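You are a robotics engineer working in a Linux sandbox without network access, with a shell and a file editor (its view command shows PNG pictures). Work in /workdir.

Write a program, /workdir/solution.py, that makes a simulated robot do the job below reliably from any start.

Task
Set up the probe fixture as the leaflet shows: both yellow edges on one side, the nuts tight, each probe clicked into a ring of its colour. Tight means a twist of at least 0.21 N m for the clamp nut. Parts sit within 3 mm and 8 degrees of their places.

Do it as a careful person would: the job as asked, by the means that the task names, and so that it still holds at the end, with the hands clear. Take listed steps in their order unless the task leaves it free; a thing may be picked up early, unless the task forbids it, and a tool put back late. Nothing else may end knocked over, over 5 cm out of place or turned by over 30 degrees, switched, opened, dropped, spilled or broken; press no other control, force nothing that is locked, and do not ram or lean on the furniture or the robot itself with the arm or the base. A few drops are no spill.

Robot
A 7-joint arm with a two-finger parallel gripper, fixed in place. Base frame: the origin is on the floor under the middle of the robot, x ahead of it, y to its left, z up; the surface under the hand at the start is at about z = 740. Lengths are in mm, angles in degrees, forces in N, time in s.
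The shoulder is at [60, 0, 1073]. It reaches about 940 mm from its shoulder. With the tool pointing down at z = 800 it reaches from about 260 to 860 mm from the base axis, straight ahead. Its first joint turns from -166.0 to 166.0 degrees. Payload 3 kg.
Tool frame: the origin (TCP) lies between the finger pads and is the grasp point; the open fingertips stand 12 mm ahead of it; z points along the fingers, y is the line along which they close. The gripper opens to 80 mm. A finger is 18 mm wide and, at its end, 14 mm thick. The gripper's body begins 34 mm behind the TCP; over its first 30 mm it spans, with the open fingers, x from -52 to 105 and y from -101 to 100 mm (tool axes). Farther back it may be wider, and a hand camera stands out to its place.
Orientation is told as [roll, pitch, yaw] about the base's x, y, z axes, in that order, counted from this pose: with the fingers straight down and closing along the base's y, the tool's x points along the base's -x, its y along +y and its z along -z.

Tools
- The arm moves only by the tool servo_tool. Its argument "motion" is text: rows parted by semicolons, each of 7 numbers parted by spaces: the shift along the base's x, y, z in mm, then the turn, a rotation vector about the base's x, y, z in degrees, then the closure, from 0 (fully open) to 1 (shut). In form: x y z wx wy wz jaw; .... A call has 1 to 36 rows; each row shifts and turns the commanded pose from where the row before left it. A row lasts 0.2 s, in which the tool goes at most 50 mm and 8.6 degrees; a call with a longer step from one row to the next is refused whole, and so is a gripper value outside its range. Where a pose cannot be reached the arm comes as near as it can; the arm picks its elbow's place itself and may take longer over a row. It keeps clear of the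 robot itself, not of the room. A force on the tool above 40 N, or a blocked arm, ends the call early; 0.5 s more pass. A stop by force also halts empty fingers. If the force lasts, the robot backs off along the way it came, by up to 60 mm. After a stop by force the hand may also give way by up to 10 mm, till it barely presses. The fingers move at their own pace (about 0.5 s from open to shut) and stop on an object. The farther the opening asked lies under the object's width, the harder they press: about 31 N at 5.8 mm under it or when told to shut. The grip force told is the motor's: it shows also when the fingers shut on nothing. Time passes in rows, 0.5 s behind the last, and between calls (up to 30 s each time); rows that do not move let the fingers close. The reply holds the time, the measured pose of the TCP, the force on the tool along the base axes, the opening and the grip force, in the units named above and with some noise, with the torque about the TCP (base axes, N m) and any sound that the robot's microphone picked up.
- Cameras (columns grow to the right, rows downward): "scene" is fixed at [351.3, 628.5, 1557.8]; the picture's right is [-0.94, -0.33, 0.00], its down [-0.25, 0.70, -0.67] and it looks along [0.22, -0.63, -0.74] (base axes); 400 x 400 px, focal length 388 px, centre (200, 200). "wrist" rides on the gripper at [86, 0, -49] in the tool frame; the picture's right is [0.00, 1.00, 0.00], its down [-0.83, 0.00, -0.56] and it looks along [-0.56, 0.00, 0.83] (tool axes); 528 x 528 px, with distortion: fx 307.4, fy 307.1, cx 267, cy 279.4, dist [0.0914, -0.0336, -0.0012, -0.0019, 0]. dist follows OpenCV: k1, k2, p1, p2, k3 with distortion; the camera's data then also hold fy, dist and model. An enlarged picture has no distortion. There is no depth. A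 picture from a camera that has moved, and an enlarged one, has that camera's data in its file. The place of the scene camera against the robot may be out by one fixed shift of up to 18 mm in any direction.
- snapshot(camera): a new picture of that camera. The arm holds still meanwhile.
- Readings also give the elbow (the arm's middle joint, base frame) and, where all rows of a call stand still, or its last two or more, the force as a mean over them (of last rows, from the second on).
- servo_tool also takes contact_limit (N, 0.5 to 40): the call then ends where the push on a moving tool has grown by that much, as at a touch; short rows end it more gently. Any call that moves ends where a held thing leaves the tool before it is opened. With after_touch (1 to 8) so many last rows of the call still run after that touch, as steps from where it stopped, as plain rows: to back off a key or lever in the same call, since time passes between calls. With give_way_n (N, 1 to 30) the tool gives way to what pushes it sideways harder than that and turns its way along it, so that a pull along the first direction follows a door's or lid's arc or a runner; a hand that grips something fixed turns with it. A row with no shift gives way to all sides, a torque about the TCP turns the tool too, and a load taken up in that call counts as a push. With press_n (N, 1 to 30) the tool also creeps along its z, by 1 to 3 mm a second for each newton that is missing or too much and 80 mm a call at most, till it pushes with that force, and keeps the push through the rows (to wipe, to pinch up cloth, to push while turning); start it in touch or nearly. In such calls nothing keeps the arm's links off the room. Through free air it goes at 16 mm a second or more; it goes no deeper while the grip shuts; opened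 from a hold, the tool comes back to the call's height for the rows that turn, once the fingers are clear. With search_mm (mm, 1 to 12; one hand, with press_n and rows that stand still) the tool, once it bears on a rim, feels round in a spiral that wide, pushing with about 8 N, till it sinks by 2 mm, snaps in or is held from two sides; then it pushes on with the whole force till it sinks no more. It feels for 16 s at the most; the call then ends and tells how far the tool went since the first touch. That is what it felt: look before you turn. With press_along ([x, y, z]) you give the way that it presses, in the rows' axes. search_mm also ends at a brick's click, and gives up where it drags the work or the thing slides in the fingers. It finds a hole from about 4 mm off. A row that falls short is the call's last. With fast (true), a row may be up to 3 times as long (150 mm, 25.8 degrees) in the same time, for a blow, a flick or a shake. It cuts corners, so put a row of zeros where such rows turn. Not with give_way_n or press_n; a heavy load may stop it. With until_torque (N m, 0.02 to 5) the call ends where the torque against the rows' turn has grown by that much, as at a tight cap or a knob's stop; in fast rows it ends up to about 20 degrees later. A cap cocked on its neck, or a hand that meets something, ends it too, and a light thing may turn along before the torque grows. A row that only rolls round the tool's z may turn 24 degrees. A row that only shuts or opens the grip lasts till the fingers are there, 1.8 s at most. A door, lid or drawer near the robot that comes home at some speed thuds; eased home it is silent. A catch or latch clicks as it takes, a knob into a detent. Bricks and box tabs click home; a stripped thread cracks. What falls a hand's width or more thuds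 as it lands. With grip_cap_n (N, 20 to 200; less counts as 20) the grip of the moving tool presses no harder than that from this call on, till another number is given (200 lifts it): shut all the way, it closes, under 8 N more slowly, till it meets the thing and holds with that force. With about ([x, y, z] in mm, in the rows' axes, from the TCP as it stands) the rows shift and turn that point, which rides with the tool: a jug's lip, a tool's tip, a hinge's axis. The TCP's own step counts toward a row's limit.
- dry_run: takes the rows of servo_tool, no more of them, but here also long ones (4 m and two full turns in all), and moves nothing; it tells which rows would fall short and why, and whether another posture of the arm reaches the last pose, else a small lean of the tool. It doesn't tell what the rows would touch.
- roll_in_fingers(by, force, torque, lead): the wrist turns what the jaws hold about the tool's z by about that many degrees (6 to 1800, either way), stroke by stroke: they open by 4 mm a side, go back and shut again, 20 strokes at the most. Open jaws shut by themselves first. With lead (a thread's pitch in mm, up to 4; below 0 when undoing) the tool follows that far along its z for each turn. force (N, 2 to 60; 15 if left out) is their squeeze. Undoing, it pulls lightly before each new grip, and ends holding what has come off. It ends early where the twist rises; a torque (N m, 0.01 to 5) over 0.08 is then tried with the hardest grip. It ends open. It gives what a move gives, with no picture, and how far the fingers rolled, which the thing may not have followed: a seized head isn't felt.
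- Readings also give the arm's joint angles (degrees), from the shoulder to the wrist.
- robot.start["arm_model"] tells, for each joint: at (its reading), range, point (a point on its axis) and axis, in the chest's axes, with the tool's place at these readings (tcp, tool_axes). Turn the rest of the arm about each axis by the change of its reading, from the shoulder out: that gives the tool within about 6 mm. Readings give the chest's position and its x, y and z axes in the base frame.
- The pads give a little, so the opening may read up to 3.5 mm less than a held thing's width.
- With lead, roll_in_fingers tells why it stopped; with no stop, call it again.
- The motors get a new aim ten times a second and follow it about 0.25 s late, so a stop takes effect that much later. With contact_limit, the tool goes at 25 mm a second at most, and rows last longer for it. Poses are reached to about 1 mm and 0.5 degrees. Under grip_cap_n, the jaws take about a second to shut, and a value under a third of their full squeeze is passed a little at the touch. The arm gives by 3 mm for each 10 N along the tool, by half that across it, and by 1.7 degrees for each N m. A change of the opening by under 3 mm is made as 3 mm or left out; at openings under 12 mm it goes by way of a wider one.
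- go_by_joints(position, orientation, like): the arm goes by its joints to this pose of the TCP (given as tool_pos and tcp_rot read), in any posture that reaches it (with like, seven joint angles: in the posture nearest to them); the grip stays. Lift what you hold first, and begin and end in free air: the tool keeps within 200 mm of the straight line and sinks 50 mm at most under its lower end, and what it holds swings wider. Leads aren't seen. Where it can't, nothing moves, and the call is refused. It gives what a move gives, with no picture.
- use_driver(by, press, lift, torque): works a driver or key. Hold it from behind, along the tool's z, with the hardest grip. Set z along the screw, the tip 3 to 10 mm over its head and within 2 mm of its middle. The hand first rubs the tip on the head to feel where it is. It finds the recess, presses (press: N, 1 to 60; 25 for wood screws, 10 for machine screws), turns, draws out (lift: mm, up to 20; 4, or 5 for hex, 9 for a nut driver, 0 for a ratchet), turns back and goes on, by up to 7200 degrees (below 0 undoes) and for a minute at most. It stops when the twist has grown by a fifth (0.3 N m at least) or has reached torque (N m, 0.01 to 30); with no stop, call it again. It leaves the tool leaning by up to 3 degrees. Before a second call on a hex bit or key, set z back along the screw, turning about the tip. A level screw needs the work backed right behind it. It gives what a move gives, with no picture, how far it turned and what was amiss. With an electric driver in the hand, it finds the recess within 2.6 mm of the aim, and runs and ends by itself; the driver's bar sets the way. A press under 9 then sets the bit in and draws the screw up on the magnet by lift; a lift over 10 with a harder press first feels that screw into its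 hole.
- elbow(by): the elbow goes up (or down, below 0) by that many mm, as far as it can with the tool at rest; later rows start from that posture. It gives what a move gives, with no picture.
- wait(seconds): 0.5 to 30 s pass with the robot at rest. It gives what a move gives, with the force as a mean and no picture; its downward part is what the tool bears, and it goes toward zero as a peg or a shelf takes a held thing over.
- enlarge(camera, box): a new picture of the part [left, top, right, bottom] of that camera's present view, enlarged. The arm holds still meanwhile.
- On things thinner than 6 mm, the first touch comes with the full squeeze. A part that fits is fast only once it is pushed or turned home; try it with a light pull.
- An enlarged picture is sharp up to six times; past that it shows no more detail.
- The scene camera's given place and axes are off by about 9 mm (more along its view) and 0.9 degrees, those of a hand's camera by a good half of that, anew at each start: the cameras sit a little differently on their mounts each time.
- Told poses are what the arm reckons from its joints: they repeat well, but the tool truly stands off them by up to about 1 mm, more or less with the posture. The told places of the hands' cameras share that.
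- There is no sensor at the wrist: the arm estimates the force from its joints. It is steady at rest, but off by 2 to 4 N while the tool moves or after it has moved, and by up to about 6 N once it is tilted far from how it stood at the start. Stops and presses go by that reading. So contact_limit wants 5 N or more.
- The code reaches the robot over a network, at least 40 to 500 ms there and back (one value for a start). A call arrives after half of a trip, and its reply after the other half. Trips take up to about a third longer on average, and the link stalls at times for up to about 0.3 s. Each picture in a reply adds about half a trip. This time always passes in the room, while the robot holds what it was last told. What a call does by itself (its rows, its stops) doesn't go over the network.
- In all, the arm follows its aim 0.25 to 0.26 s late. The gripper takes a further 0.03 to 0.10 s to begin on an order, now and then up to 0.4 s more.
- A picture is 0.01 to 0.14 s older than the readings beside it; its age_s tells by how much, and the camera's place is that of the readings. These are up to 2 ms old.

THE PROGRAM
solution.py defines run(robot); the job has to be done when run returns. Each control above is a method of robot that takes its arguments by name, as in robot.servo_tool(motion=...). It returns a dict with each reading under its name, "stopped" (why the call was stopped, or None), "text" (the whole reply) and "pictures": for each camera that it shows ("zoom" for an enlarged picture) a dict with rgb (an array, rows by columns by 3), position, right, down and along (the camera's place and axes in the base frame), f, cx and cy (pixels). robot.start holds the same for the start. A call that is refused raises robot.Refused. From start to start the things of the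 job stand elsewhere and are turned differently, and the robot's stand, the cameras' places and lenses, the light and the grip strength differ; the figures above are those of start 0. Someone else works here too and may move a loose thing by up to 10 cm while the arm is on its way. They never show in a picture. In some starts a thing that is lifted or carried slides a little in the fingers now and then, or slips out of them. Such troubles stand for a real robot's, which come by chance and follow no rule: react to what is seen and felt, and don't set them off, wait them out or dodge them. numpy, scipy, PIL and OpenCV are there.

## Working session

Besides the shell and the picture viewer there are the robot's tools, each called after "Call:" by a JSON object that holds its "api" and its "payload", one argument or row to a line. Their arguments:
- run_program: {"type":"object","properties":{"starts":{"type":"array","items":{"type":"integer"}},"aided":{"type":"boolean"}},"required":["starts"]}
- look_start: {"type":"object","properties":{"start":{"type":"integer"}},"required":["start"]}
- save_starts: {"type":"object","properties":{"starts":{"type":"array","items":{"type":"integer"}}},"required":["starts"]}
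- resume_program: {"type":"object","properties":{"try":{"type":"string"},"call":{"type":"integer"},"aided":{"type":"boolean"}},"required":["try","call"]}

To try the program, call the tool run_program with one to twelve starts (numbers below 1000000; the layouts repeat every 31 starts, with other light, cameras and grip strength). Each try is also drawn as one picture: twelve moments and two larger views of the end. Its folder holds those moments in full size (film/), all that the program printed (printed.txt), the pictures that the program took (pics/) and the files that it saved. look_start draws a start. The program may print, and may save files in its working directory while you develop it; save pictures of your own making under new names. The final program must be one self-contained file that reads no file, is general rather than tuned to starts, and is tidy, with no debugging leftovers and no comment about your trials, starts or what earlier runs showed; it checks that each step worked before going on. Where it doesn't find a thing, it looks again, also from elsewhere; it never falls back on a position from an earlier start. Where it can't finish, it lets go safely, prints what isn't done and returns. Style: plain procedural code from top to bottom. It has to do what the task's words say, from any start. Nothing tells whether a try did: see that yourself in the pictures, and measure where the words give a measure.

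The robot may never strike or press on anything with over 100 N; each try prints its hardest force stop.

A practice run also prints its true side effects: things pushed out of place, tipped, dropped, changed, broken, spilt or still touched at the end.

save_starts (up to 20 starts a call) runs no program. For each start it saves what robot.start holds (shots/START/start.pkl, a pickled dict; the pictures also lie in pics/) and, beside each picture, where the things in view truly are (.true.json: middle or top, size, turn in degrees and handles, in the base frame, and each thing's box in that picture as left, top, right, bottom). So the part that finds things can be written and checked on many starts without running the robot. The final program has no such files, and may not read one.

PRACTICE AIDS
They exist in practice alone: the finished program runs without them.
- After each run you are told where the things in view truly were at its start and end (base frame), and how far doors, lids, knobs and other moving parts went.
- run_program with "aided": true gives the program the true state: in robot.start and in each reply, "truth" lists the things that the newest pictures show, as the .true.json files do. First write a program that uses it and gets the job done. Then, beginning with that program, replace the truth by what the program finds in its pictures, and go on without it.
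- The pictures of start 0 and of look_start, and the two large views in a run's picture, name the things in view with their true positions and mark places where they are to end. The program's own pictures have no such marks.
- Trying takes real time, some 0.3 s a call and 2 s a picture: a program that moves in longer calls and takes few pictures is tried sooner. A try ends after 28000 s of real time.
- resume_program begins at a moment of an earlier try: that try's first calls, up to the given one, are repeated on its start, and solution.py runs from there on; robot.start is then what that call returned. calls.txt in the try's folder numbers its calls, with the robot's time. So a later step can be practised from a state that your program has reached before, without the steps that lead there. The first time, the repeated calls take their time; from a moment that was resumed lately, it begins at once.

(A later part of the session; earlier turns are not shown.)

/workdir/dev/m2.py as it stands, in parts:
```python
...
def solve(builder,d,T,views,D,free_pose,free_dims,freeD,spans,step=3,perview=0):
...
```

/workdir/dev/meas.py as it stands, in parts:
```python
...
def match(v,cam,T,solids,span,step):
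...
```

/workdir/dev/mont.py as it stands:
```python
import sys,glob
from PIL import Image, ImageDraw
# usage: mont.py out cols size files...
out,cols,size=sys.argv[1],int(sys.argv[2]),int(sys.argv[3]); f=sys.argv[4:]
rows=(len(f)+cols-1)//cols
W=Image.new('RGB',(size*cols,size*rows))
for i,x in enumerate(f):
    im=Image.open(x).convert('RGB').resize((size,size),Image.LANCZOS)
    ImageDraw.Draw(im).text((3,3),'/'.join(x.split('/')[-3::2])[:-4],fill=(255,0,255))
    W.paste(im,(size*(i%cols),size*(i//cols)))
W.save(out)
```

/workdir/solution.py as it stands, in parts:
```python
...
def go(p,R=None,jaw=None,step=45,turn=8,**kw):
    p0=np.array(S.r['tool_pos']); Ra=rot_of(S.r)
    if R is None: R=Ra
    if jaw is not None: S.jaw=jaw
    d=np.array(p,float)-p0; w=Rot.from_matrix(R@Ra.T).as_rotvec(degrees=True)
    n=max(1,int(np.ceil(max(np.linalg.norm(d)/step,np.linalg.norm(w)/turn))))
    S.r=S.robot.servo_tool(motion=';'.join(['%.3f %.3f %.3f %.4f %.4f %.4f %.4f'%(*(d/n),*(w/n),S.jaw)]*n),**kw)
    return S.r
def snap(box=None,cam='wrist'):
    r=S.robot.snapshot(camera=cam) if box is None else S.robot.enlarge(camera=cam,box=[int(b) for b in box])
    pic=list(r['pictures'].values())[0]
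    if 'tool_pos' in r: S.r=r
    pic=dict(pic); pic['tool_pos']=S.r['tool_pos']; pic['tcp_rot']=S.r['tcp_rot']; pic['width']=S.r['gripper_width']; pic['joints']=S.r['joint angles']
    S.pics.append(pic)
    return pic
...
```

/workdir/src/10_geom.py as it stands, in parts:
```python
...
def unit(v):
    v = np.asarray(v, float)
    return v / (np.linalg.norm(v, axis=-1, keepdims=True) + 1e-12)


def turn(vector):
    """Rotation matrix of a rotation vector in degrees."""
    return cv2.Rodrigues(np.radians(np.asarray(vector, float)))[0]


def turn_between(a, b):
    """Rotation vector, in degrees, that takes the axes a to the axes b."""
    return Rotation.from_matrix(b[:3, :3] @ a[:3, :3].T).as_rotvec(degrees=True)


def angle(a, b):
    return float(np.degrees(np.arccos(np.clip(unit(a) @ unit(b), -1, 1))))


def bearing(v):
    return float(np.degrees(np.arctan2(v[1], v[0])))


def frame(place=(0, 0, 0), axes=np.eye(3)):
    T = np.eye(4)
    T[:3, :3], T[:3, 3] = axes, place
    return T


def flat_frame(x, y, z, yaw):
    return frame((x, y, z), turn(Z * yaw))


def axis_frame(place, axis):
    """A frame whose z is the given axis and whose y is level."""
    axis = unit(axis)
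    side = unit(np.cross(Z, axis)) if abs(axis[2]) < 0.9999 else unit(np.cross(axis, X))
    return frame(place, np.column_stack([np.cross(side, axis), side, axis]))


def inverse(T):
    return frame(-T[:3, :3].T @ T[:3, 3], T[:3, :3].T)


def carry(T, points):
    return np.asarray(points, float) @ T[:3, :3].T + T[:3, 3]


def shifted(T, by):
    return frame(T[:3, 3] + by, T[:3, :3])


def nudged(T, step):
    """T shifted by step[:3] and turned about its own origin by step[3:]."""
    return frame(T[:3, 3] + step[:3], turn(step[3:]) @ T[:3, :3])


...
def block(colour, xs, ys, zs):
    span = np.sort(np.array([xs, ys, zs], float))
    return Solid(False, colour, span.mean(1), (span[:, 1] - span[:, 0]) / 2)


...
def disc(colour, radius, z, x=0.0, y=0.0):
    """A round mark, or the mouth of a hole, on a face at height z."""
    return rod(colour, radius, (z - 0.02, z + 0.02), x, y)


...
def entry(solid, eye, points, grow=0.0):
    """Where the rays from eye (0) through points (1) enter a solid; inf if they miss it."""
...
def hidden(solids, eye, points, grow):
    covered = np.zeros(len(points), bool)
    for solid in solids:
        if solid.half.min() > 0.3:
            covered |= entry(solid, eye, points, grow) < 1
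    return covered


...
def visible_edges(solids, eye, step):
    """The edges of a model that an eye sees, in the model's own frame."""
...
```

```bash
cd /workdir; cat > src/20_parts.py <<'E'

# ---------------------------------------------------------------- the things of the job
# Each has its origin in the middle of its foot and its z upward, as it stands in the fixture.
# The base's x runs from left to right and its yellow edge is at -y.

SIDES = (-1, 1)
POST_X, POST_TOP, DOWEL_X, DOWEL_TOP, DECK = 86.0, 108.0, 54.5, 24.0, 12.0
PLATE_FOOT, PLATE_TOP, PIN_LENGTH, BOARD_TOP = 82.0, 92.0, 19.0, 8.0
RINGS = [("grey", -33, 18), ("black", -33, 0), ("brown", -33, -18),
         ("grey", 33, 18), ("black", 33, 0), ("brown", 33, -18),
         ("blue", 0, 14), ("red", 0, -14)]
SOCKETS = list(product((-84, -28, 28, 84), (-86, -24)))
BOARD = [block("board", (-119.5, 119.5), (-139.5, 139.5), (0, BOARD_TOP)),
         block("label", (-60, 60), (-135, -124), (7.98, 8.02))]

MODELS = {
    "base": [block("steel", (-104.3, 104.3), (-54.3, 54.3), (0, DECK)),
             block("yellow", (-60, 60), (-55.3, -48.1), (0, DECK + 0.2)),
             block("label", (-55, 55), (42, 52), (DECK, DECK + 0.04))]
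    + [rod("post", 4, (DECK, POST_TOP - 1), s * POST_X) for s in SIDES]
    + [rod("dowel", 2.8, (DECK, DOWEL_TOP - 1), s * DOWEL_X, t * 22) for s in SIDES for t in SIDES],
    "nest board": BOARD
    + [block("white", (x - 5, x + 5), (60, 136), (8, 20)) for x in (-60, 60)]
    + [rod("white", 3.5, (8, 22), x, 5) for x in (-87, -31)],
    "probe board": BOARD
    + [rod("white", 8, (8, 28), x, y) for x, y in SOCKETS]
    + [disc("hole", 2.4, 28, x, y) for x, y in SOCKETS],
    "jaw": [block("white", (-10, 10), (-37, 37), (0, 20))]
    + [block("white", (10, 23.7), (s * 28.8, s * 36.8), (0.3, 19.4)) for s in SIDES]
    + [disc("hole", 3.5, z, 0, s * 22) for s in SIDES for z in (0, 20)],
    "unit": [block("black", (-43.4, 43.4), (-27.6, 27.6), (0, 32.5)),
             block("grey", (-43, 43), (-26.8, 26.8), (32.5, 56.2))]
    + [disc("brass", 4.5, 57.6, x, y) for _, x, y in RINGS],
    "tube": [rod("grey", 9, (0, 70)), disc("hole", 4.5, 0), disc("hole", 4.5, 70)],
    "plate": [block("tan", (-100, 100), (-28, 28), (0, 10))]
    + [disc("hole", 4.45, 10, s * POST_X) for s in SIDES]
    + [disc(colour, 8.35, 10, x, y) for colour, x, y in RINGS]
    + [disc("core", 3.85, 10.01, x, y) for _, x, y in RINGS],
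    "nut": [rod("brass", 14, (6, 17)), rod("brass", 8.4, (0, 6)),
            disc("hole", 4.3, 0), disc("hole", 4.3, 17)],
    "probe": [rod("body", 6, (PIN_LENGTH, 44.3)), rod("brass", 2, (2.5, PIN_LENGTH)),
              rod("brass", 0.9, (0.2, 2.5))],
}
E
cat > src/30_arm.py <<'E'

# ---------------------------------------------------------------- the arm

UPPER_ARM, FOREARM, FOREARM_BEND, WRIST_OFFSET, HAND_LENGTH = 326.6, 392.8, 12.1, 88.0, 207.0
FULL_OPENING = 80.0

S = SimpleNamespace()


class Trouble(Exception):
    """A step did not go as it should."""


def keep(reply):
    if "tool_pos" in reply:
        S.reading = reply
    return reply


def told_hand():
    axes = Rotation.from_euler("xyz", S.reading["tcp_rot"], degrees=True).as_matrix() @ DOWN
    return frame(S.reading["tool_pos"], axes)


def hand():
    """The tool's pose in the frame in which the hand camera measures."""
    return nudged(told_hand(), S.reading_offset)


def outward(place):
    return bearing(place - S.shoulder)


def attitude(yaw, lean=(0, 0, 0)):
    return turn(lean) @ turn(Z * yaw) @ DOWN


def yaw_and_lean(T, twist):
    """Splits a pose's axes; the yaw is counted so that the last joint stands near twist."""
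    lean = unit(np.cross(-Z, T[:3, 2])) * angle(-Z, T[:3, 2])
    yaw = bearing((turn(-lean) @ T[:3, :3] @ DOWN)[:, 0])
    return yaw + 360 * round((outward(T[:3, 3]) + twist - yaw) / 360), lean


def posture(T):
    """The easiest way for the arm to hold a pose: strain (inf if none), twist, wrist centre."""
    x, y, z = T[:3, :3].T
    twist = np.tile(np.arange(-106.0, 197.0, 3.0), 2)
    branch = np.repeat([-1, 1], len(twist) // 2)
    crank = np.outer(np.cos(np.radians(twist)), x) + np.outer(np.sin(np.radians(twist)), y)
    wrist = T[:3, 3] - HAND_LENGTH * z + WRIST_OFFSET * crank
    span = np.linalg.norm(wrist - S.shoulder, axis=1)
    line = unit(wrist - S.shoulder)
    below = unit(line * line[:, 2:] - Z)
    aside = np.cross(line, below)
    hinge = np.cross(z, crank)
    bend = np.arccos(np.clip((span ** 2 + FOREARM ** 2 - UPPER_ARM ** 2) / (2 * span * FOREARM), -1, 1))
    bend += np.radians(FOREARM_BEND)
    a, b, c = (np.sum(v * hinge, 1) for v in (below, aside, line))
    ratio = -c / np.tan(bend) / (np.hypot(a, b) + 1e-9)
    swing = np.arctan2(b, a) + branch * np.arccos(np.clip(ratio, -1, 1))
    swing = (swing + np.pi) % (2 * np.pi) - np.pi
    across = below * np.cos(swing)[:, None] + aside * np.sin(swing)[:, None]
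    forearm = line * np.cos(bend)[:, None] + across * np.sin(bend)[:, None]
    flex = np.degrees(np.arctan2(-np.sum(forearm * crank, 1), forearm @ z))
    roll = np.degrees(np.arccos(np.clip(np.sum(np.cross(line, across) * hinge, 1), -1, 1)))
    strain = (np.abs(swing) + np.maximum(span - 690, 0) / 20 + np.maximum(5 - flex, 0) / 25
              + np.maximum(roll - 90, 0) / 60 + np.maximum(np.abs(twist - 45) - 130, 0) / 40)
    able = ((np.abs(ratio) <= 1) & (span < 714) & (span > 240) & (flex > -22) & (flex < 160)
            & (roll < 140) & (np.abs(swing) < 1.1))
    strain = np.where(able, strain, np.inf)
    best = strain.argmin()
    return strain[best], twist[best], wrist[best]


def way(poses, step=45.0, swing=8.0):
    """Poses, a row apart, that lead from the hand's pose through the given ones."""
    at = hand()
    yaw, lean = yaw_and_lean(at, -S.reading["joint angles"][6])
    path = [at]
    for goal in poses:
        strain, twist, _ = posture(goal)
        if not np.isfinite(strain) or np.linalg.norm(turn_between(at, goal)) < 20:
            twist = yaw - outward(at[:3, 3])
        goal_yaw, goal_lean = yaw_and_lean(goal, twist)
        shift = goal[:3, 3] - at[:3, 3]
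        turning = abs(goal_yaw - yaw) + np.linalg.norm(goal_lean - lean)
        count = int(max(np.linalg.norm(shift) / step, turning / swing)) + 1
        for k in np.arange(1, count + 1) / count:
            path.append(frame(at[:3, 3] + k * shift,
                              attitude(yaw + k * (goal_yaw - yaw), lean + k * (goal_lean - lean))))
        at, yaw, lean = goal, goal_yaw, goal_lean
    return path


def rows(path):
    closure = 1 - S.opening / FULL_OPENING
    steps = [[*(b[:3, 3] - a[:3, 3]), *turn_between(a, b), closure] for a, b in zip(path, path[1:])]
    return ";".join(" ".join(f"{value:.4f}" for value in step) for step in steps)


def follow(path, **options):
    for first in range(0, len(path) - 1, 36):
        reply = keep(S.robot.servo_tool(motion=rows(path[first:first + 37]), **options))
        if reply["stopped"]:
            break
    return reply


def move(*poses, step=45.0, swing=8.0, **options):
    return follow(way(poses, step, swing), **options)


def stay(count=1, **options):
    return follow([np.eye(4)] * (count + 1), **options)


def set_fingers(opening):
    S.opening = float(np.clip(opening, 0, FULL_OPENING))
    stay()
    return S.reading["gripper_width"]


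def hand_solids(opening):
    solids = [block(None, (-24, 24), (-102, 102), (-55, -34)),
              block(None, (-33, 33), (-102, 102), (-160, -55)),
              block(None, (-53, -30), (-18, 18), (-87, -45)),
              block(None, (30, 78), (-8, 8), (-103, -70)),
              block(None, (76, 104), (-15, 15), (-89, -52)),
              block(None, (104, 116), (-15, 15), (-82, -60)),
              rod(None, 50, (-255, -105))]
    return finger_solids(opening) + solids


def finger_solids(opening):
    return [block(None, (-half, half), (s * opening / 2, s * (opening / 2 + thick)), zs)
            for s in SIDES for half, thick, zs in ((9, 15, (-7, 12)), (10, 21, (-15, -7)), (11, 28, (-34, -15)))]
E
cat > src/40_camera.py <<'E'

# ---------------------------------------------------------------- the hand camera

NOMINAL_MOUNT = frame((86.0, 0.0, -48.6), np.column_stack([Y, turn(Y * -34.22) @ -X, turn(Y * -34.22) @ Z]))


def make_view(picture):
    axes = Rotation.from_matrix(np.column_stack([picture[k] for k in ("right", "down", "along")]))
    image = cv2.GaussianBlur(picture["rgb"].astype(np.float32), (0, 0), 0.9)
    return SimpleNamespace(image=image, told=frame(picture["position"], axes.as_matrix()),
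                           f=picture["f"], centre=np.array([picture["cx"], picture["cy"]]) - 0.5,
                           opening=S.reading["gripper_width"], told_hand=told_hand())


def camera(view):
    return view.told @ S.mount_error


def hand_in(view):
    return view.told @ inverse(S.mount)


def project(view, points):
    q = carry(inverse(camera(view)), points)
    return q[..., :2] / np.maximum(q[..., 2:], 1.0) * view.f + view.centre


def in_picture(view, pixels, border=2.0):
    return ((pixels > border) & (pixels < len(view.image) - 1 - border)).all(-1)


def sample(image, pixels):
    return cv2.remap(image, np.asarray(pixels, np.float32), None, cv2.INTER_LINEAR,
                     borderMode=cv2.BORDER_REPLICATE)


def take(points=None):
    """An enlarged picture that holds the given points, or the whole field of the camera."""
    lens = S.robot.start["pictures"]["wrist"]
    size = len(lens["rgb"])
    corner, side = np.zeros(2), size
    if points is not None:
        q = carry(inverse(hand() @ S.mount @ S.mount_error), points)
        pixels = np.clip(q[:, :2] / np.maximum(q[:, 2:], 1.0) * lens["f"] + [lens["cx"], lens["cy"]], 0, size)
        side = np.clip(np.ptp(pixels, axis=0).max(), size / 6, size)
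        corner = np.clip((pixels.min(0) + pixels.max(0) - side) / 2, 0, size - side)
    left, top, side = int(corner[0]), int(corner[1]), int(side)
    view = make_view(S.robot.enlarge(camera="wrist", box=[left, top, left + side, top + side])["pictures"]["zoom"])
    seen, told = hand_in(view), told_hand()
    S.reading_offset = np.concatenate([seen[:3, 3] - told[:3, 3], turn_between(told, seen)])
    return view


def around(place, radius):
    return place + radius * np.vstack([np.eye(3), -np.eye(3), unit([[s, t, 0] for s in SIDES for t in SIDES])])


def viewpoint(place, distance, heading, slant):
    """The hand's pose for looking at a place along a heading, slant degrees off the plumb line."""
    off_fingers = np.clip(slant, 16, 30) - 2
    axes = turn(Z * heading) @ turn(Y * (off_fingers - slant)) @ DOWN
    ray = turn(Y * -off_fingers) @ Z
    return frame(place - axes @ (NOMINAL_MOUNT[:3, 3] + distance * ray), axes)


# ---------------------------------------------------------------- fitting models to pictures

def unobstructed(view, points, others):
    """Which points the camera sees past the fingers and the other things."""
    eye = camera(view)[:3, 3]
    free = np.ones(len(points), bool)
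    for solids, pose in [(finger_solids(view.opening), hand_in(view))] + others:
        back = inverse(pose)
        free &= ~hidden(solids, carry(back, eye), carry(back, points), -0.3 if solids[0].colour else 0.7)
    return free


def match_edges(view, solids, pose, reach, others):
    """Seeks the picture's edge within reach (mm) of each edge point of a model.

    Gives the points, the normals of the planes through the lens and the edges found,
    and how clear each edge is, from 0 to 1.
    """
    eye = camera(view)[:3, 3]
    size = max(2 * s.half.max() for s in solids)
    points, ways = visible_edges(solids, carry(inverse(pose), eye), np.clip(size / 35, 1.0, 4.0))
    world = carry(pose, points)
    span = np.clip(reach * view.f / np.linalg.norm(pose[:3, 3] - eye), 2.0, 45.0)
    pixels = project(view, world)
    seen = in_picture(view, pixels, 4) & unobstructed(view, world, others)
    if seen.sum() < 8:
        return np.zeros((0, 3)), np.zeros((0, 3)), np.zeros(0)
    points, pixels = points[seen], pixels[seen]
    along = unit(project(view, carry(pose, points + 0.1 * ways[seen])) - pixels)
    across = along[:, ::-1] * [1, -1]
    offsets = np.arange(-span - 2, span + 2.1, 0.5)
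    line = pixels[:, None] + across[:, None] * offsets[:, None]
    profile = np.mean([sample(view.image, line + k * along[:, None]) for k in (-2, 0, 2)], 0)
    slope = np.linalg.norm(profile[:, 4:] - profile[:, :-4], axis=2)
    offsets = offsets[2:-2]
    peak = (slope[:, 1:-1] >= slope[:, 2:]) & (slope[:, 1:-1] > slope[:, :-2])
    merit = peak * np.sqrt(np.minimum(slope[:, 1:-1], 120)) * np.exp(-(offsets[1:-1] / span) ** 2)
    best, row = merit.argmax(1) + 1, np.arange(len(points))
    before, top, after = (slope[row, best + k] for k in (-1, 0, 1))
    offset = offsets[best] + 0.25 * np.clip((before - after) / np.minimum(before - 2 * top + after, -1e-6), -1, 1)
    found = (pixels + across * offset[:, None] - view.centre) / view.f
    normals = unit(np.column_stack([across, -np.sum(across * found, 1)])) @ camera(view)[:3, :3].T
    return points, normals, np.clip((top - 4) / 14, 0, 1) * (merit.max(1) > 0)


def fit(kind, pose, views, slack, reaches, others=(), calibrate=False):
    """Moves a model till its edges lie on those in the pictures.

    slack tells how far the pose may be out: three shifts and three turns, in the world's axes
    or as a 6 x n matrix of ways to move. Gives the pose and the share of the edges that were met.
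    """
    solids = MODELS[kind]
    middle = frame(solids[0].middle)
    pose = pose @ middle
    ways = np.diag(slack) if np.ndim(slack) == 1 else np.asarray(slack)
    count = ways.shape[1]
    mount_ways = np.diag([4, 4, 4, 0.5, 0.5, 0.5]) * calibrate
    moved = np.zeros(count + 6)
    for reach in reaches:
        matches = [match_edges(view, solids, pose @ inverse(middle), reach, list(others)) for view in views]
        clear = np.concatenate([m[2] for m in matches])
        if len(clear) < 8:
            return pose @ inverse(middle), 0.0
        for _ in range(4):
            misses, slopes = [], []
            for view, (points, normals, _) in zip(views, matches):
                world, lens = carry(pose, points - middle[:3, 3]), camera(view)
                misses.append(np.sum((world - lens[:3, 3]) * normals, 1))
                of_thing = np.hstack([normals, np.radians(np.cross(world - pose[:3, 3], normals))])
                of_lens = -np.hstack([normals @ lens[:3, :3],
                                      np.radians(np.cross(world - lens[:3, 3], normals)) @ lens[:3, :3]])
                slopes.append(np.hstack([of_thing @ ways, of_lens @ mount_ways]))
            miss, slope = np.concatenate(misses), np.vstack(slopes)
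            weight = clear / (1 + (miss / (0.15 + reach / 4)) ** 2)
            step = -np.linalg.solve(slope.T @ (slope * weight[:, None]) + np.eye(count + 6),
                                    slope.T @ (miss * weight) + moved)
            moved += step
            pose = nudged(pose, ways @ step[:count])
            S.mount_error = S.mount_error @ nudged(np.eye(4), mount_ways @ step[count:])
    grain = max(np.linalg.norm(pose[:3, 3] - view.told[:3, 3]) / view.f for view in views)
    met = np.minimum(2 * clear, 1) * np.exp(-(miss / (0.5 + 0.6 * grain)) ** 4)
    return pose @ inverse(middle), float(met.mean())
E
cat > dev/build.py <<'E'
import sys,glob
mods=sorted(glob.glob('/workdir/src/*.py'))
s=''.join(open(m).read() for m in mods)
for extra in sys.argv[1:]: s+='\n\n'+open(extra).read()
open('/workdir/solution.py','w').write(s)
compile(s,'solution.py','exec')
print(len(s.splitlines()),'lines')
E
cat > dev/data1.py <<'E'
import pickle
def run(robot):
    S.robot=robot; S.reading=robot.start; S.reading_offset=np.zeros(6); S.opening=80.; S.mount=NOMINAL_MOUNT; S.mount_error=np.eye(4)
    S.shoulder=np.array(robot.start['arm_model']['point'][1])+robot.start['chest position']
    out=[]; truth={}
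    def rec(tag,v):
        d=dict(vars(v)); d['tag']=tag; d['image']=raw[0]; out.append(d)
    raw=[None]
    en=robot.enlarge
    def enl(**k):
        r=en(**k); raw[0]=r['pictures']['zoom']['rgb']
        for t in r.get('truth',[]): truth[(t['name'],tuple(t['centre']))]=t
        return r
    class Rb:
        def __getattr__(s,n): return enl if n=='enlarge' else getattr(robot,n)
    S.robot=Rb()
    def go(T):
        r=move(T)
        e=hand()[:3,3]-T[:3,3]
        if r['stopped'] or np.abs(e).max()>2: print('off',e,r['stopped'],posture(T)[:2],r['joint angles'])
    for h in (-50,0,50):
        c=S.shoulder*[1,1,0]+turn(Z*h)@X*590+Z*740
        go(viewpoint(c,520,h,22))
        rec('over',take(around(c,400)*[1,1,0]+Z*740))
    b=[t for t in truth.values() if t['name']=='fixture base'][0]
    B=flat_frame(*b['centre'][:2],740,b['yaw'])
    h=outward(B[:3,3]); c=carry(B,(0,0,35)); V=[]
    box=carry(B,list(product((-118,118),(-68,68),(0,12)))+[(s*100,0,120) for s in SIDES])
    for dh,sl,dist in ((0,12,300),(-80,32,290),(0,50,260),(80,32,290)):
        go(viewpoint(c,dist,h+dh,sl))
        V.append(take(box)); rec('base',V[-1])
    B,sc=fit('base',B,V,[8,8,5,0,0,2],[8,6,4,3,2,1.5,1,1],calibrate=True)
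    print(B[:3,3].round(1),bearing(B[:3,0]),sc,S.mount_error[:3,3].round(2),turn_between(np.eye(4),S.mount_error).round(2),b['centre'])
    set_fingers(80)
    for x,y in ((-440,-90),(-440,130),(-220,130),(-220,-90),(220,-90),(220,130),(440,130),(440,-90)):
        c=carry(B,(x,y,10))
        for sl in (8,14,20,26,32,38,44):
            T=viewpoint(c,380,outward(c),sl)
            if posture(T)[0]<1: break
        go(T)
        rec('tile',take(around(c,165)*[1,1,0]+Z*750))
    pickle.dump(dict(views=out,truth=list(truth.values()),B=B,D=S.mount_error),open('data.pkl','wb'))
E
python dev/build.py dev/data1.py
```

```text
548 lines
```

Call:
{"api": "run_program", "payload": {
  "starts": [1,4],
  "aided": true
}}

```text
start 1: the program crashed; ended at 8 s after 6 calls; force stops 0; side effects: none; picture: runs/008_start1/film.png
truly, at the start (base frame, mm): nest jaw middle [607.0, 303.0, 758.0], turned 147.0 degrees; spacer tube middle [696.0, 345.0, 783.0], turned 2.0 degrees; nest jaw middle [510.0, 224.0, 756.0], turned -62.0 degrees; spacer tube middle [514.0, 411.0, 748.0], turned -127.0 degrees; master unit middle [618.0, 102.0, 775.0], turned -94.0 degrees; probe plate middle [755.0, 235.0, 765.0], turned -90.0 degrees; clamp nut middle [793.0, -403.0, 756.0], turned 146.0 degrees; clamp nut middle [736.0, -295.0, 756.0], turned -11.0 degrees; brown probe middle [541.0, -411.0, 754.0], turned 77.0 degrees; black probe middle [606.0, -331.0, 754.0], turned -65.0 degrees; grey probe middle [643.0, -433.0, 754.0], turned 62.0 degrees; brown probe middle [598.0, -434.0, 754.0], turned -4.0 degrees; black probe middle [769.0, -482.0, 754.0], turned 57.0 degrees; grey probe middle [545.0, -338.0, 754.0], turned 12.0 degrees; red probe middle [576.0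, -337.0, 754.0], turned -159.0 degrees; blue probe middle [661.0, -487.0, 754.0], turned -55.0 degrees
truly, at the end (base frame, mm): nest jaw middle [607.0, 303.0, 758.0], turned 147.0 degrees; spacer tube middle [696.0, 345.0, 783.0], turned 2.0 degrees; nest jaw middle [510.0, 224.0, 756.0], turned -62.0 degrees; spacer tube middle [514.0, 411.0, 748.0], turned -127.0 degrees; master unit middle [618.0, 102.0, 775.0], turned -94.0 degrees; probe plate middle [755.0, 235.0, 765.0], turned -90.0 degrees; clamp nut middle [793.0, -403.0, 756.0], turned 146.0 degrees; clamp nut middle [736.0, -295.0, 756.0], turned -11.0 degrees; brown probe middle [541.0, -411.0, 754.0], turned 77.0 degrees; black probe middle [606.0, -331.0, 754.0], turned -65.0 degrees; grey probe middle [643.0, -433.0, 754.0], turned 62.0 degrees; brown probe middle [598.0, -434.0, 754.0], turned -4.0 degrees; black probe middle [769.0, -482.0, 754.0], turned 57.0 degrees; grey probe middle [545.0, -338.0, 754.0], turned 12.0 degrees; red probe middle [576.0, -337.0, 754.0], turned -159.0 degrees; blue probe middle [661.0, -487.0, 754.0], turned -55.0 degrees
Traceback (most recent call last):
  File "solution.py", line 531, in run
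    b=[t for t in truth.values() if t['name']=='fixture base'][0]
      ~~~~~~~~~~~~~~~~~~~~~~~~~~~~~~~~~~~~~~~~~~~~~~~~~~~~~~~~^^^
IndexError: list index out of range

start 4: the program crashed; ended at 10 s after 6 calls; force stops 0; side effects: none; picture: runs/008_start4/film.png
truly, at the start (base frame, mm): nest jaw middle [110.0, 774.0, 758.0], turned -46.0 degrees; spacer tube middle [204.0, 852.0, 783.0], turned -119.0 degrees; nest jaw middle [159.0, 727.0, 758.0], turned -40.0 degrees; spacer tube middle [357.0, 721.0, 775.0], turned 46.0 degrees; master unit middle [268.0, 674.0, 777.0], turned -70.0 degrees; probe plate middle [286.0, 847.0, 765.0], turned -43.0 degrees; clamp nut middle [787.0, 400.0, 756.0], turned 74.0 degrees; clamp nut middle [674.0, 444.0, 756.0], turned -151.0 degrees; brown probe middle [660.0, 355.0, 754.0], turned 17.0 degrees; black probe middle [451.0, 375.0, 746.0], turned 121.0 degrees; grey probe middle [622.0, 310.0, 754.0], turned 86.0 degrees; brown probe middle [638.0, 210.0, 754.0], turned 13.0 degrees; black probe middle [754.0, 279.0, 754.0], turned 30.0 degrees; grey probe middle [619.0, 246.0, 754.0], turned 139.0 degrees; red probe middle [659.0, 269.0, 754.0], turned 64.0 degrees; blue probe middle [699.0, 312.0, 754.0], turned 87.0 degrees
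truly, at the end (base frame, mm): nest jaw middle [110.0, 774.0, 758.0], turned -46.0 degrees; spacer tube middle [204.0, 852.0, 783.0], turned -119.0 degrees; nest jaw middle [159.0, 727.0, 758.0], turned -40.0 degrees; spacer tube middle [357.0, 721.0, 775.0], turned 46.0 degrees; master unit middle [268.0, 674.0, 777.0], turned -70.0 degrees; probe plate middle [286.0, 847.0, 765.0], turned -43.0 degrees; clamp nut middle [787.0, 400.0, 756.0], turned 74.0 degrees; clamp nut middle [674.0, 444.0, 756.0], turned -151.0 degrees; brown probe middle [660.0, 355.0, 754.0], turned 17.0 degrees; black probe middle [451.0, 375.0, 746.0], turned 121.0 degrees; grey probe middle [622.0, 310.0, 754.0], turned 86.0 degrees; brown probe middle [638.0, 210.0, 754.0], turned 13.0 degrees; black probe middle [754.0, 279.0, 754.0], turned 30.0 degrees; grey probe middle [619.0, 246.0, 754.0], turned 139.0 degrees; red probe middle [659.0, 269.0, 754.0], turned 64.0 degrees; blue probe middle [699.0, 312.0, 754.0], turned 87.0 degrees
Traceback (most recent call last):
  File "solution.py", line 531, in run
    b=[t for t in truth.values() if t['name']=='fixture base'][0]
      ~~~~~~~~~~~~~~~~~~~~~~~~~~~~~~~~~~~~~~~~~~~~~~~~~~~~~~~~^^^
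IndexError: list index out of range
```

```bash
cd /workdir; d=$(ls -d runs/* | tail -1); python dev/mont.py m.png 5 320 $d/pics/*zoom.png
```

```text
(no output)
```

View /workdir/m.png

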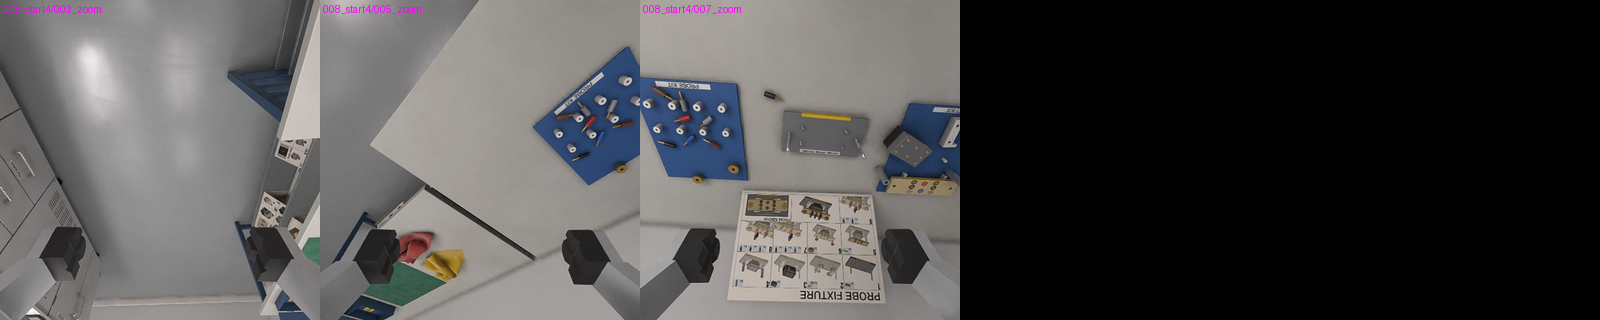

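```bash
cd /workdir; cat > src/50_detect.py <<'E'

# ---------------------------------------------------------------- spotting things in a picture
# Colours are told against the table's own: (warmth, greenness, log brightness) and their spreads.

COLOURS = {
    "yellow": ((1.3, 0.3, -0.25), (0.5, 0.25, 0.5)),
    "steel": ((-0.1, 0.0, -0.3), (0.15, 0.1, 0.45)),
    "label": ((0.0, 0.0, 0.0), (0.15, 0.1, 0.4)),
    "board": ((-1.0, -0.05, -0.7), (0.4, 0.2, 0.5)),
}


def tones(rgb):
    rgb = (rgb + 4) / (S.table_colour + 4)
    red, green, blue = np.moveaxis(rgb, -1, 0)
    light = rgb.mean(-1)
    return np.stack([(red - blue) / light, (green - (red + blue) / 2) / light, np.log(light)], -1).astype(np.float32)


def likeness(tone, colour):
    middle, width = np.float32(COLOURS[colour])
    return 1 / (1 + np.sum(((tone - middle) / width) ** 2, -1) ** 2)


def plain_colour(image):
    """The colour of the greyish, bright part of a picture."""
    pixels = image.reshape(-1, 3)[::7].astype(float)
    grey = pixels[np.ptp(pixels, axis=1) < 0.25 * pixels.max(1)]
    return np.median(grey[grey.sum(1) >= np.median(grey.sum(1))], axis=0)


def on_level(eye, points, height):
    """Where the rays from an eye through points meet a level plane."""
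    return eye + (points - eye) * (height - eye[2]) / (points[..., 2:] - eye[2])


def chart(view, middle, half, grain):
    """A picture laid out on the level plane through middle, with maps of its edges by direction."""
    ticks = np.arange(-half, half + grain / 4, grain / 2)
    grid = middle + np.stack(np.broadcast_arrays(ticks[:, None], ticks[None], 0.0), -1)
    pixels = project(view, grid)
    image = cv2.GaussianBlur(sample(view.image, pixels), (0, 0), 0.6)
    inside = in_picture(view, pixels[::2, ::2])
    down, right = (cv2.Sobel(image, cv2.CV_32F, k, 1 - k)[::2, ::2] / 4 for k in (0, 1))
    cos2, sin2 = np.sum(down ** 2 - right ** 2, -1), np.sum(2 * down * right, -1)
    power = np.hypot(cos2, sin2) + 1e-6
    strength = inside * power / (power + 12.0 ** 2)
    cues = {}
    for k in range(12):
        agree = np.maximum((cos2 * np.cos(k * np.pi / 6) + sin2 * np.sin(k * np.pi / 6)) / power, 0)
        cues[k] = cv2.dilate((strength * agree ** 2).astype(np.float32), np.ones((3, 3), np.uint8))
    tone = tones(image[::2, ::2])
    for colour in COLOURS:
        cues[colour] = (likeness(tone, colour) * inside).astype(np.float32)
    return SimpleNamespace(cues=cues, corner=grid[0, 0], grain=grain, middle=middle, eye=camera(view)[:3, 3])


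def surface(solids, eye, points):
    """What the rays from an eye through points meet first: the places and their colours."""
    depth = np.array([entry(solid, eye, points) for solid in solids])
    hit = np.isfinite(depth.min(0))
    colours = np.array([solid.colour for solid in solids])[depth.argmin(0)]
    return eye + (points - eye)[hit] * depth.min(0)[hit, None], colours[hit]


def thinned(items, count):
    return items[np.linspace(0, len(items) - 1, min(count, len(items))).astype(int)]


def signature(kind, up, level, band):
    """The edges and colours that a thing shows from above, within a band about a level."""
    solids = MODELS[kind]
    eye = solids[0].middle + up * 1e5
    points, ways = visible_edges(solids, eye, 1.0)
    near = thinned(np.flatnonzero(np.abs(points @ up - level) <= band), 60)
    sides = axis_frame(np.zeros(3), up)[:3, :2]
    flat = points @ sides
    probes = np.random.default_rng(0).uniform(flat.min(0), flat.max(0), (4000, 2)) @ sides.T
    places, colours = surface(solids, eye, probes)
    inner = np.min(np.linalg.norm((places @ sides)[:, None] - flat, axis=2), 1) > 1.0
    inner &= np.abs(places @ up - level) <= band
    patches = {c: places[inner & (colours == c)][:14] for c in COLOURS if np.any(inner & (colours == c))}
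    return points[near], ways[near], patches


def sweep(sheet, sign, poses, centre):
    """For each place on a chart, how well a signature matches in the best of the given poses."""
    points, ways, patches = sign
    size = len(sheet.cues[0])
    pad = int(1.6 * np.linalg.norm(points - centre, axis=1).max() / sheet.grain) + 2
    cues = {key: np.pad(sheet.cues[key], pad) for key in [*range(12), *patches]}
    best, which = np.zeros((size, size), np.float32), np.zeros((size, size), int)

    def total(keys, cells):
        summed = np.zeros((size, size), np.float32)
        for key, (i, j) in zip(keys, np.clip(np.round(cells).astype(int) + pad, 0, 2 * pad)):
            summed += cues[key][i:i + size, j:j + size]
        return summed / len(cells)

    for index, pose in enumerate(poses):
        placed = shifted(pose, on_level(sheet.eye, sheet.middle, carry(pose, centre)[2]) - carry(pose, centre))

        def cells(p):
            return (on_level(sheet.eye, carry(placed, p), sheet.middle[2]) - sheet.middle)[:, :2] / sheet.grain

        along = cells(points + ways) - cells(points)
        score = total(np.round(np.arctan2(along[:, 0], -along[:, 1]) * 12 / np.pi).astype(int) % 12, cells(points))
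        for colour, places in patches.items():
            score *= (0.1 + 0.9 * total([colour] * len(places), cells(places))) ** (1 / len(patches))
        which[score > best] = index
        best = np.maximum(best, score)
    return best, which


def spot(sheet, kind, up, level, band, poses, count, least):
    """The most likely poses of a thing on a chart: the given poses, moved to where they match."""
    key = (kind, tuple(np.round(up, 2)))
    if key not in S.signatures:
        S.signatures[key] = signature(kind, up, level, band)
    centre = S.signatures[key][0].mean(0)
    best, which = sweep(sheet, S.signatures[key], poses, centre)
    peaks = np.argwhere((best >= cv2.dilate(best, np.ones((7, 7), np.uint8))) & (best > least))
    found = []
    for i, j in sorted(peaks, key=lambda cell: -best[tuple(cell)])[:count]:
        pose = poses[which[i, j]]
        here = carry(pose, centre)
        there = on_level(sheet.eye, sheet.corner + sheet.grain * np.array([i, j, 0]), here[2])
        found.append((float(best[i, j]), shifted(pose, there - here)))
    return found


def turned_about(pose, step, span=360):
    return [frame(axes=turn(Z * yaw)) @ pose for yaw in np.arange(0, span, step)]


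def likely_headings():
    """Headings to look along for the fixture, first those where the scene camera sees the blue boards."""
    picture = S.robot.start["pictures"]["scene"]
    S.table_colour = plain_colour(picture["rgb"])
    rows_at, columns_at = np.nonzero(likeness(tones(picture["rgb"].astype(float)), "board") > 0.5)
    rays = (np.outer(columns_at - picture["cx"], picture["right"])
            + np.outer(rows_at - picture["cy"], picture["down"]) + picture["f"] * picture["along"])
    places = on_level(picture["position"], picture["position"] + rays, S.table) - S.shoulder
    places = places[np.abs(np.hypot(places[:, 0], places[:, 1]) - 680) < 260]
    first = float(np.clip(bearing(unit(places).sum(0)), -90, 90)) if len(places) else 0.0
    return [h for h in first + np.array([0, 35, -35, 70, -70, 105, -105]) if abs(h) < 125]
E
python - <<'E'
s=open('/workdir/dev/data1.py').read()
a=s.index("    for h in (-50,0,50):"); b=s.index("    h=outward(B[:3,3])")
s=s[:a]+'''    S.table=740.; S.signatures={}
    for h in likely_headings():
        c=S.shoulder*[1,1,0]+turn(Z*h)@X*590+Z*752
        go(viewpoint(c,480,h,22))
        v=take(); rec('over',v)
        S.table_colour=plain_colour(v.image)
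        f=spot(chart(v,c,360,3.),'base',Z,12,1,turned_about(frame(Z*740),4),2,.1)
        print('heading',round(h),[(round(s,2),T[:2,3].round(),round(bearing(T[:3,0]))) for s,T in f])
        if f and f[0][0]>.45: break
    B,sc=fit('base',f[0][1],[v],[8,8,.1,0,0,3],[8,5,3])
'''+s[b:]
s=s.replace(",b['centre'])",")")
open('/workdir/dev/data1.py','w').write(s)
E
python dev/build.py dev/data1.py
cat > dev/t1.py <<'E'
import pickle,json,time
exec(open('/workdir/solution.py').read())
S.shoulder=np.array([60,0,1073.]); S.table=740.; S.signatures={}; S.mount=NOMINAL_MOUNT; S.mount_error=np.eye(4)
for i in range(31):
    S.robot=SimpleNamespace(start=pickle.load(open(f'/workdir/shots/{i}/start.pkl','rb')))
    print(round(likely_headings()[0]),end=' ')
S.reading=S.robot.start
from PIL import Image
for n in ('002','005','007'):
    p=json.load(open(f'/workdir/runs/008_start4/pics/{n}_zoom.json')); p={k:np.array(v) for k,v in p.items()}; p['rgb']=np.array(Image.open(f'/workdir/runs/008_start4/pics/{n}_zoom.png'))
    v=make_view(p); S.table_colour=plain_colour(v.image)
    c=on_level(v.told[:3,3],carry(v.told,[0,-20,100]),752)
    t=time.time()
    f=spot(chart(v,c,360,3.),'base',Z,12,1,turned_about(frame(Z*740),4),2,.1)
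    print(time.time()-t,[(round(s,2),T[:2,3].round(),round(bearing(T[:3,0]))) for s,T in f])
print(fit('base',f[0][1],[v],[8,8,.1,0,0,3],[8,5,3]))
E
python dev/t1.py
```

```text
698 lines
12 -24 10 10 33 -27 -25 10 -9 -66 57 -17 33 -8 18 4 -28 -11 29 36 -19 16 35 11 -26 -17 56 30 -28 36 -1 0.7725734710693359 [(0.18, array([ 630., -293.]), -40), (0.16, array([ 594., -254.]), -48)]
0.2438831329345703 [(0.19, array([ 885., -264.]), -44), (0.17, array([ 961., -137.]), 44)]
0.21089839935302734 [(0.65, array([412., 521.]), -44), (0.24, array([337., 445.]), 136)]
(array([[ 7.05172521e-01,  7.09035765e-01,  0.00000000e+00,
         4.12227881e+02],
       [-7.09035765e-01,  7.05172521e-01,  0.00000000e+00,
         5.20615818e+02],
       [ 0.00000000e+00,  0.00000000e+00,  1.00000000e+00,
         7.40011686e+02],
       [ 0.00000000e+00,  0.00000000e+00,  0.00000000e+00,
         1.00000000e+00]]), 0.7110428810630494)
```

```bash
cd /workdir; python - <<'E'
s=open('/workdir/src/50_detect.py').read()
a=s.index("    places = on_level(picture"); b=s.index("    return [h for h in first")
s=s[:a]+'''    places = on_level(picture["position"], picture["position"] + rays, S.table)
    area = np.linalg.norm(places - picture["position"], axis=1) ** 3
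    area *= np.abs(np.linalg.norm((places - S.shoulder)[:, :2], axis=1) - 680) < 260
    first = float(np.clip(bearing(area @ (places - S.shoulder)), -90, 90))
'''+s[b:]
open('/workdir/src/50_detect.py','w').write(s)
E
python dev/build.py dev/data1.py; python dev/t1.py | head -1
```

```text
699 lines
-5 -12 3 -3 38 -18 -16 -8 -11 -59 44 -10 37 3 6 -8 -24 -5 34 41 -9 4 44 -7 -18 -9 41 40 -20 45 -15 0.8796885013580322 [(0.18, array([ 630., -293.]), -40), (0.16, array([ 594., -254.]), -48)]
```

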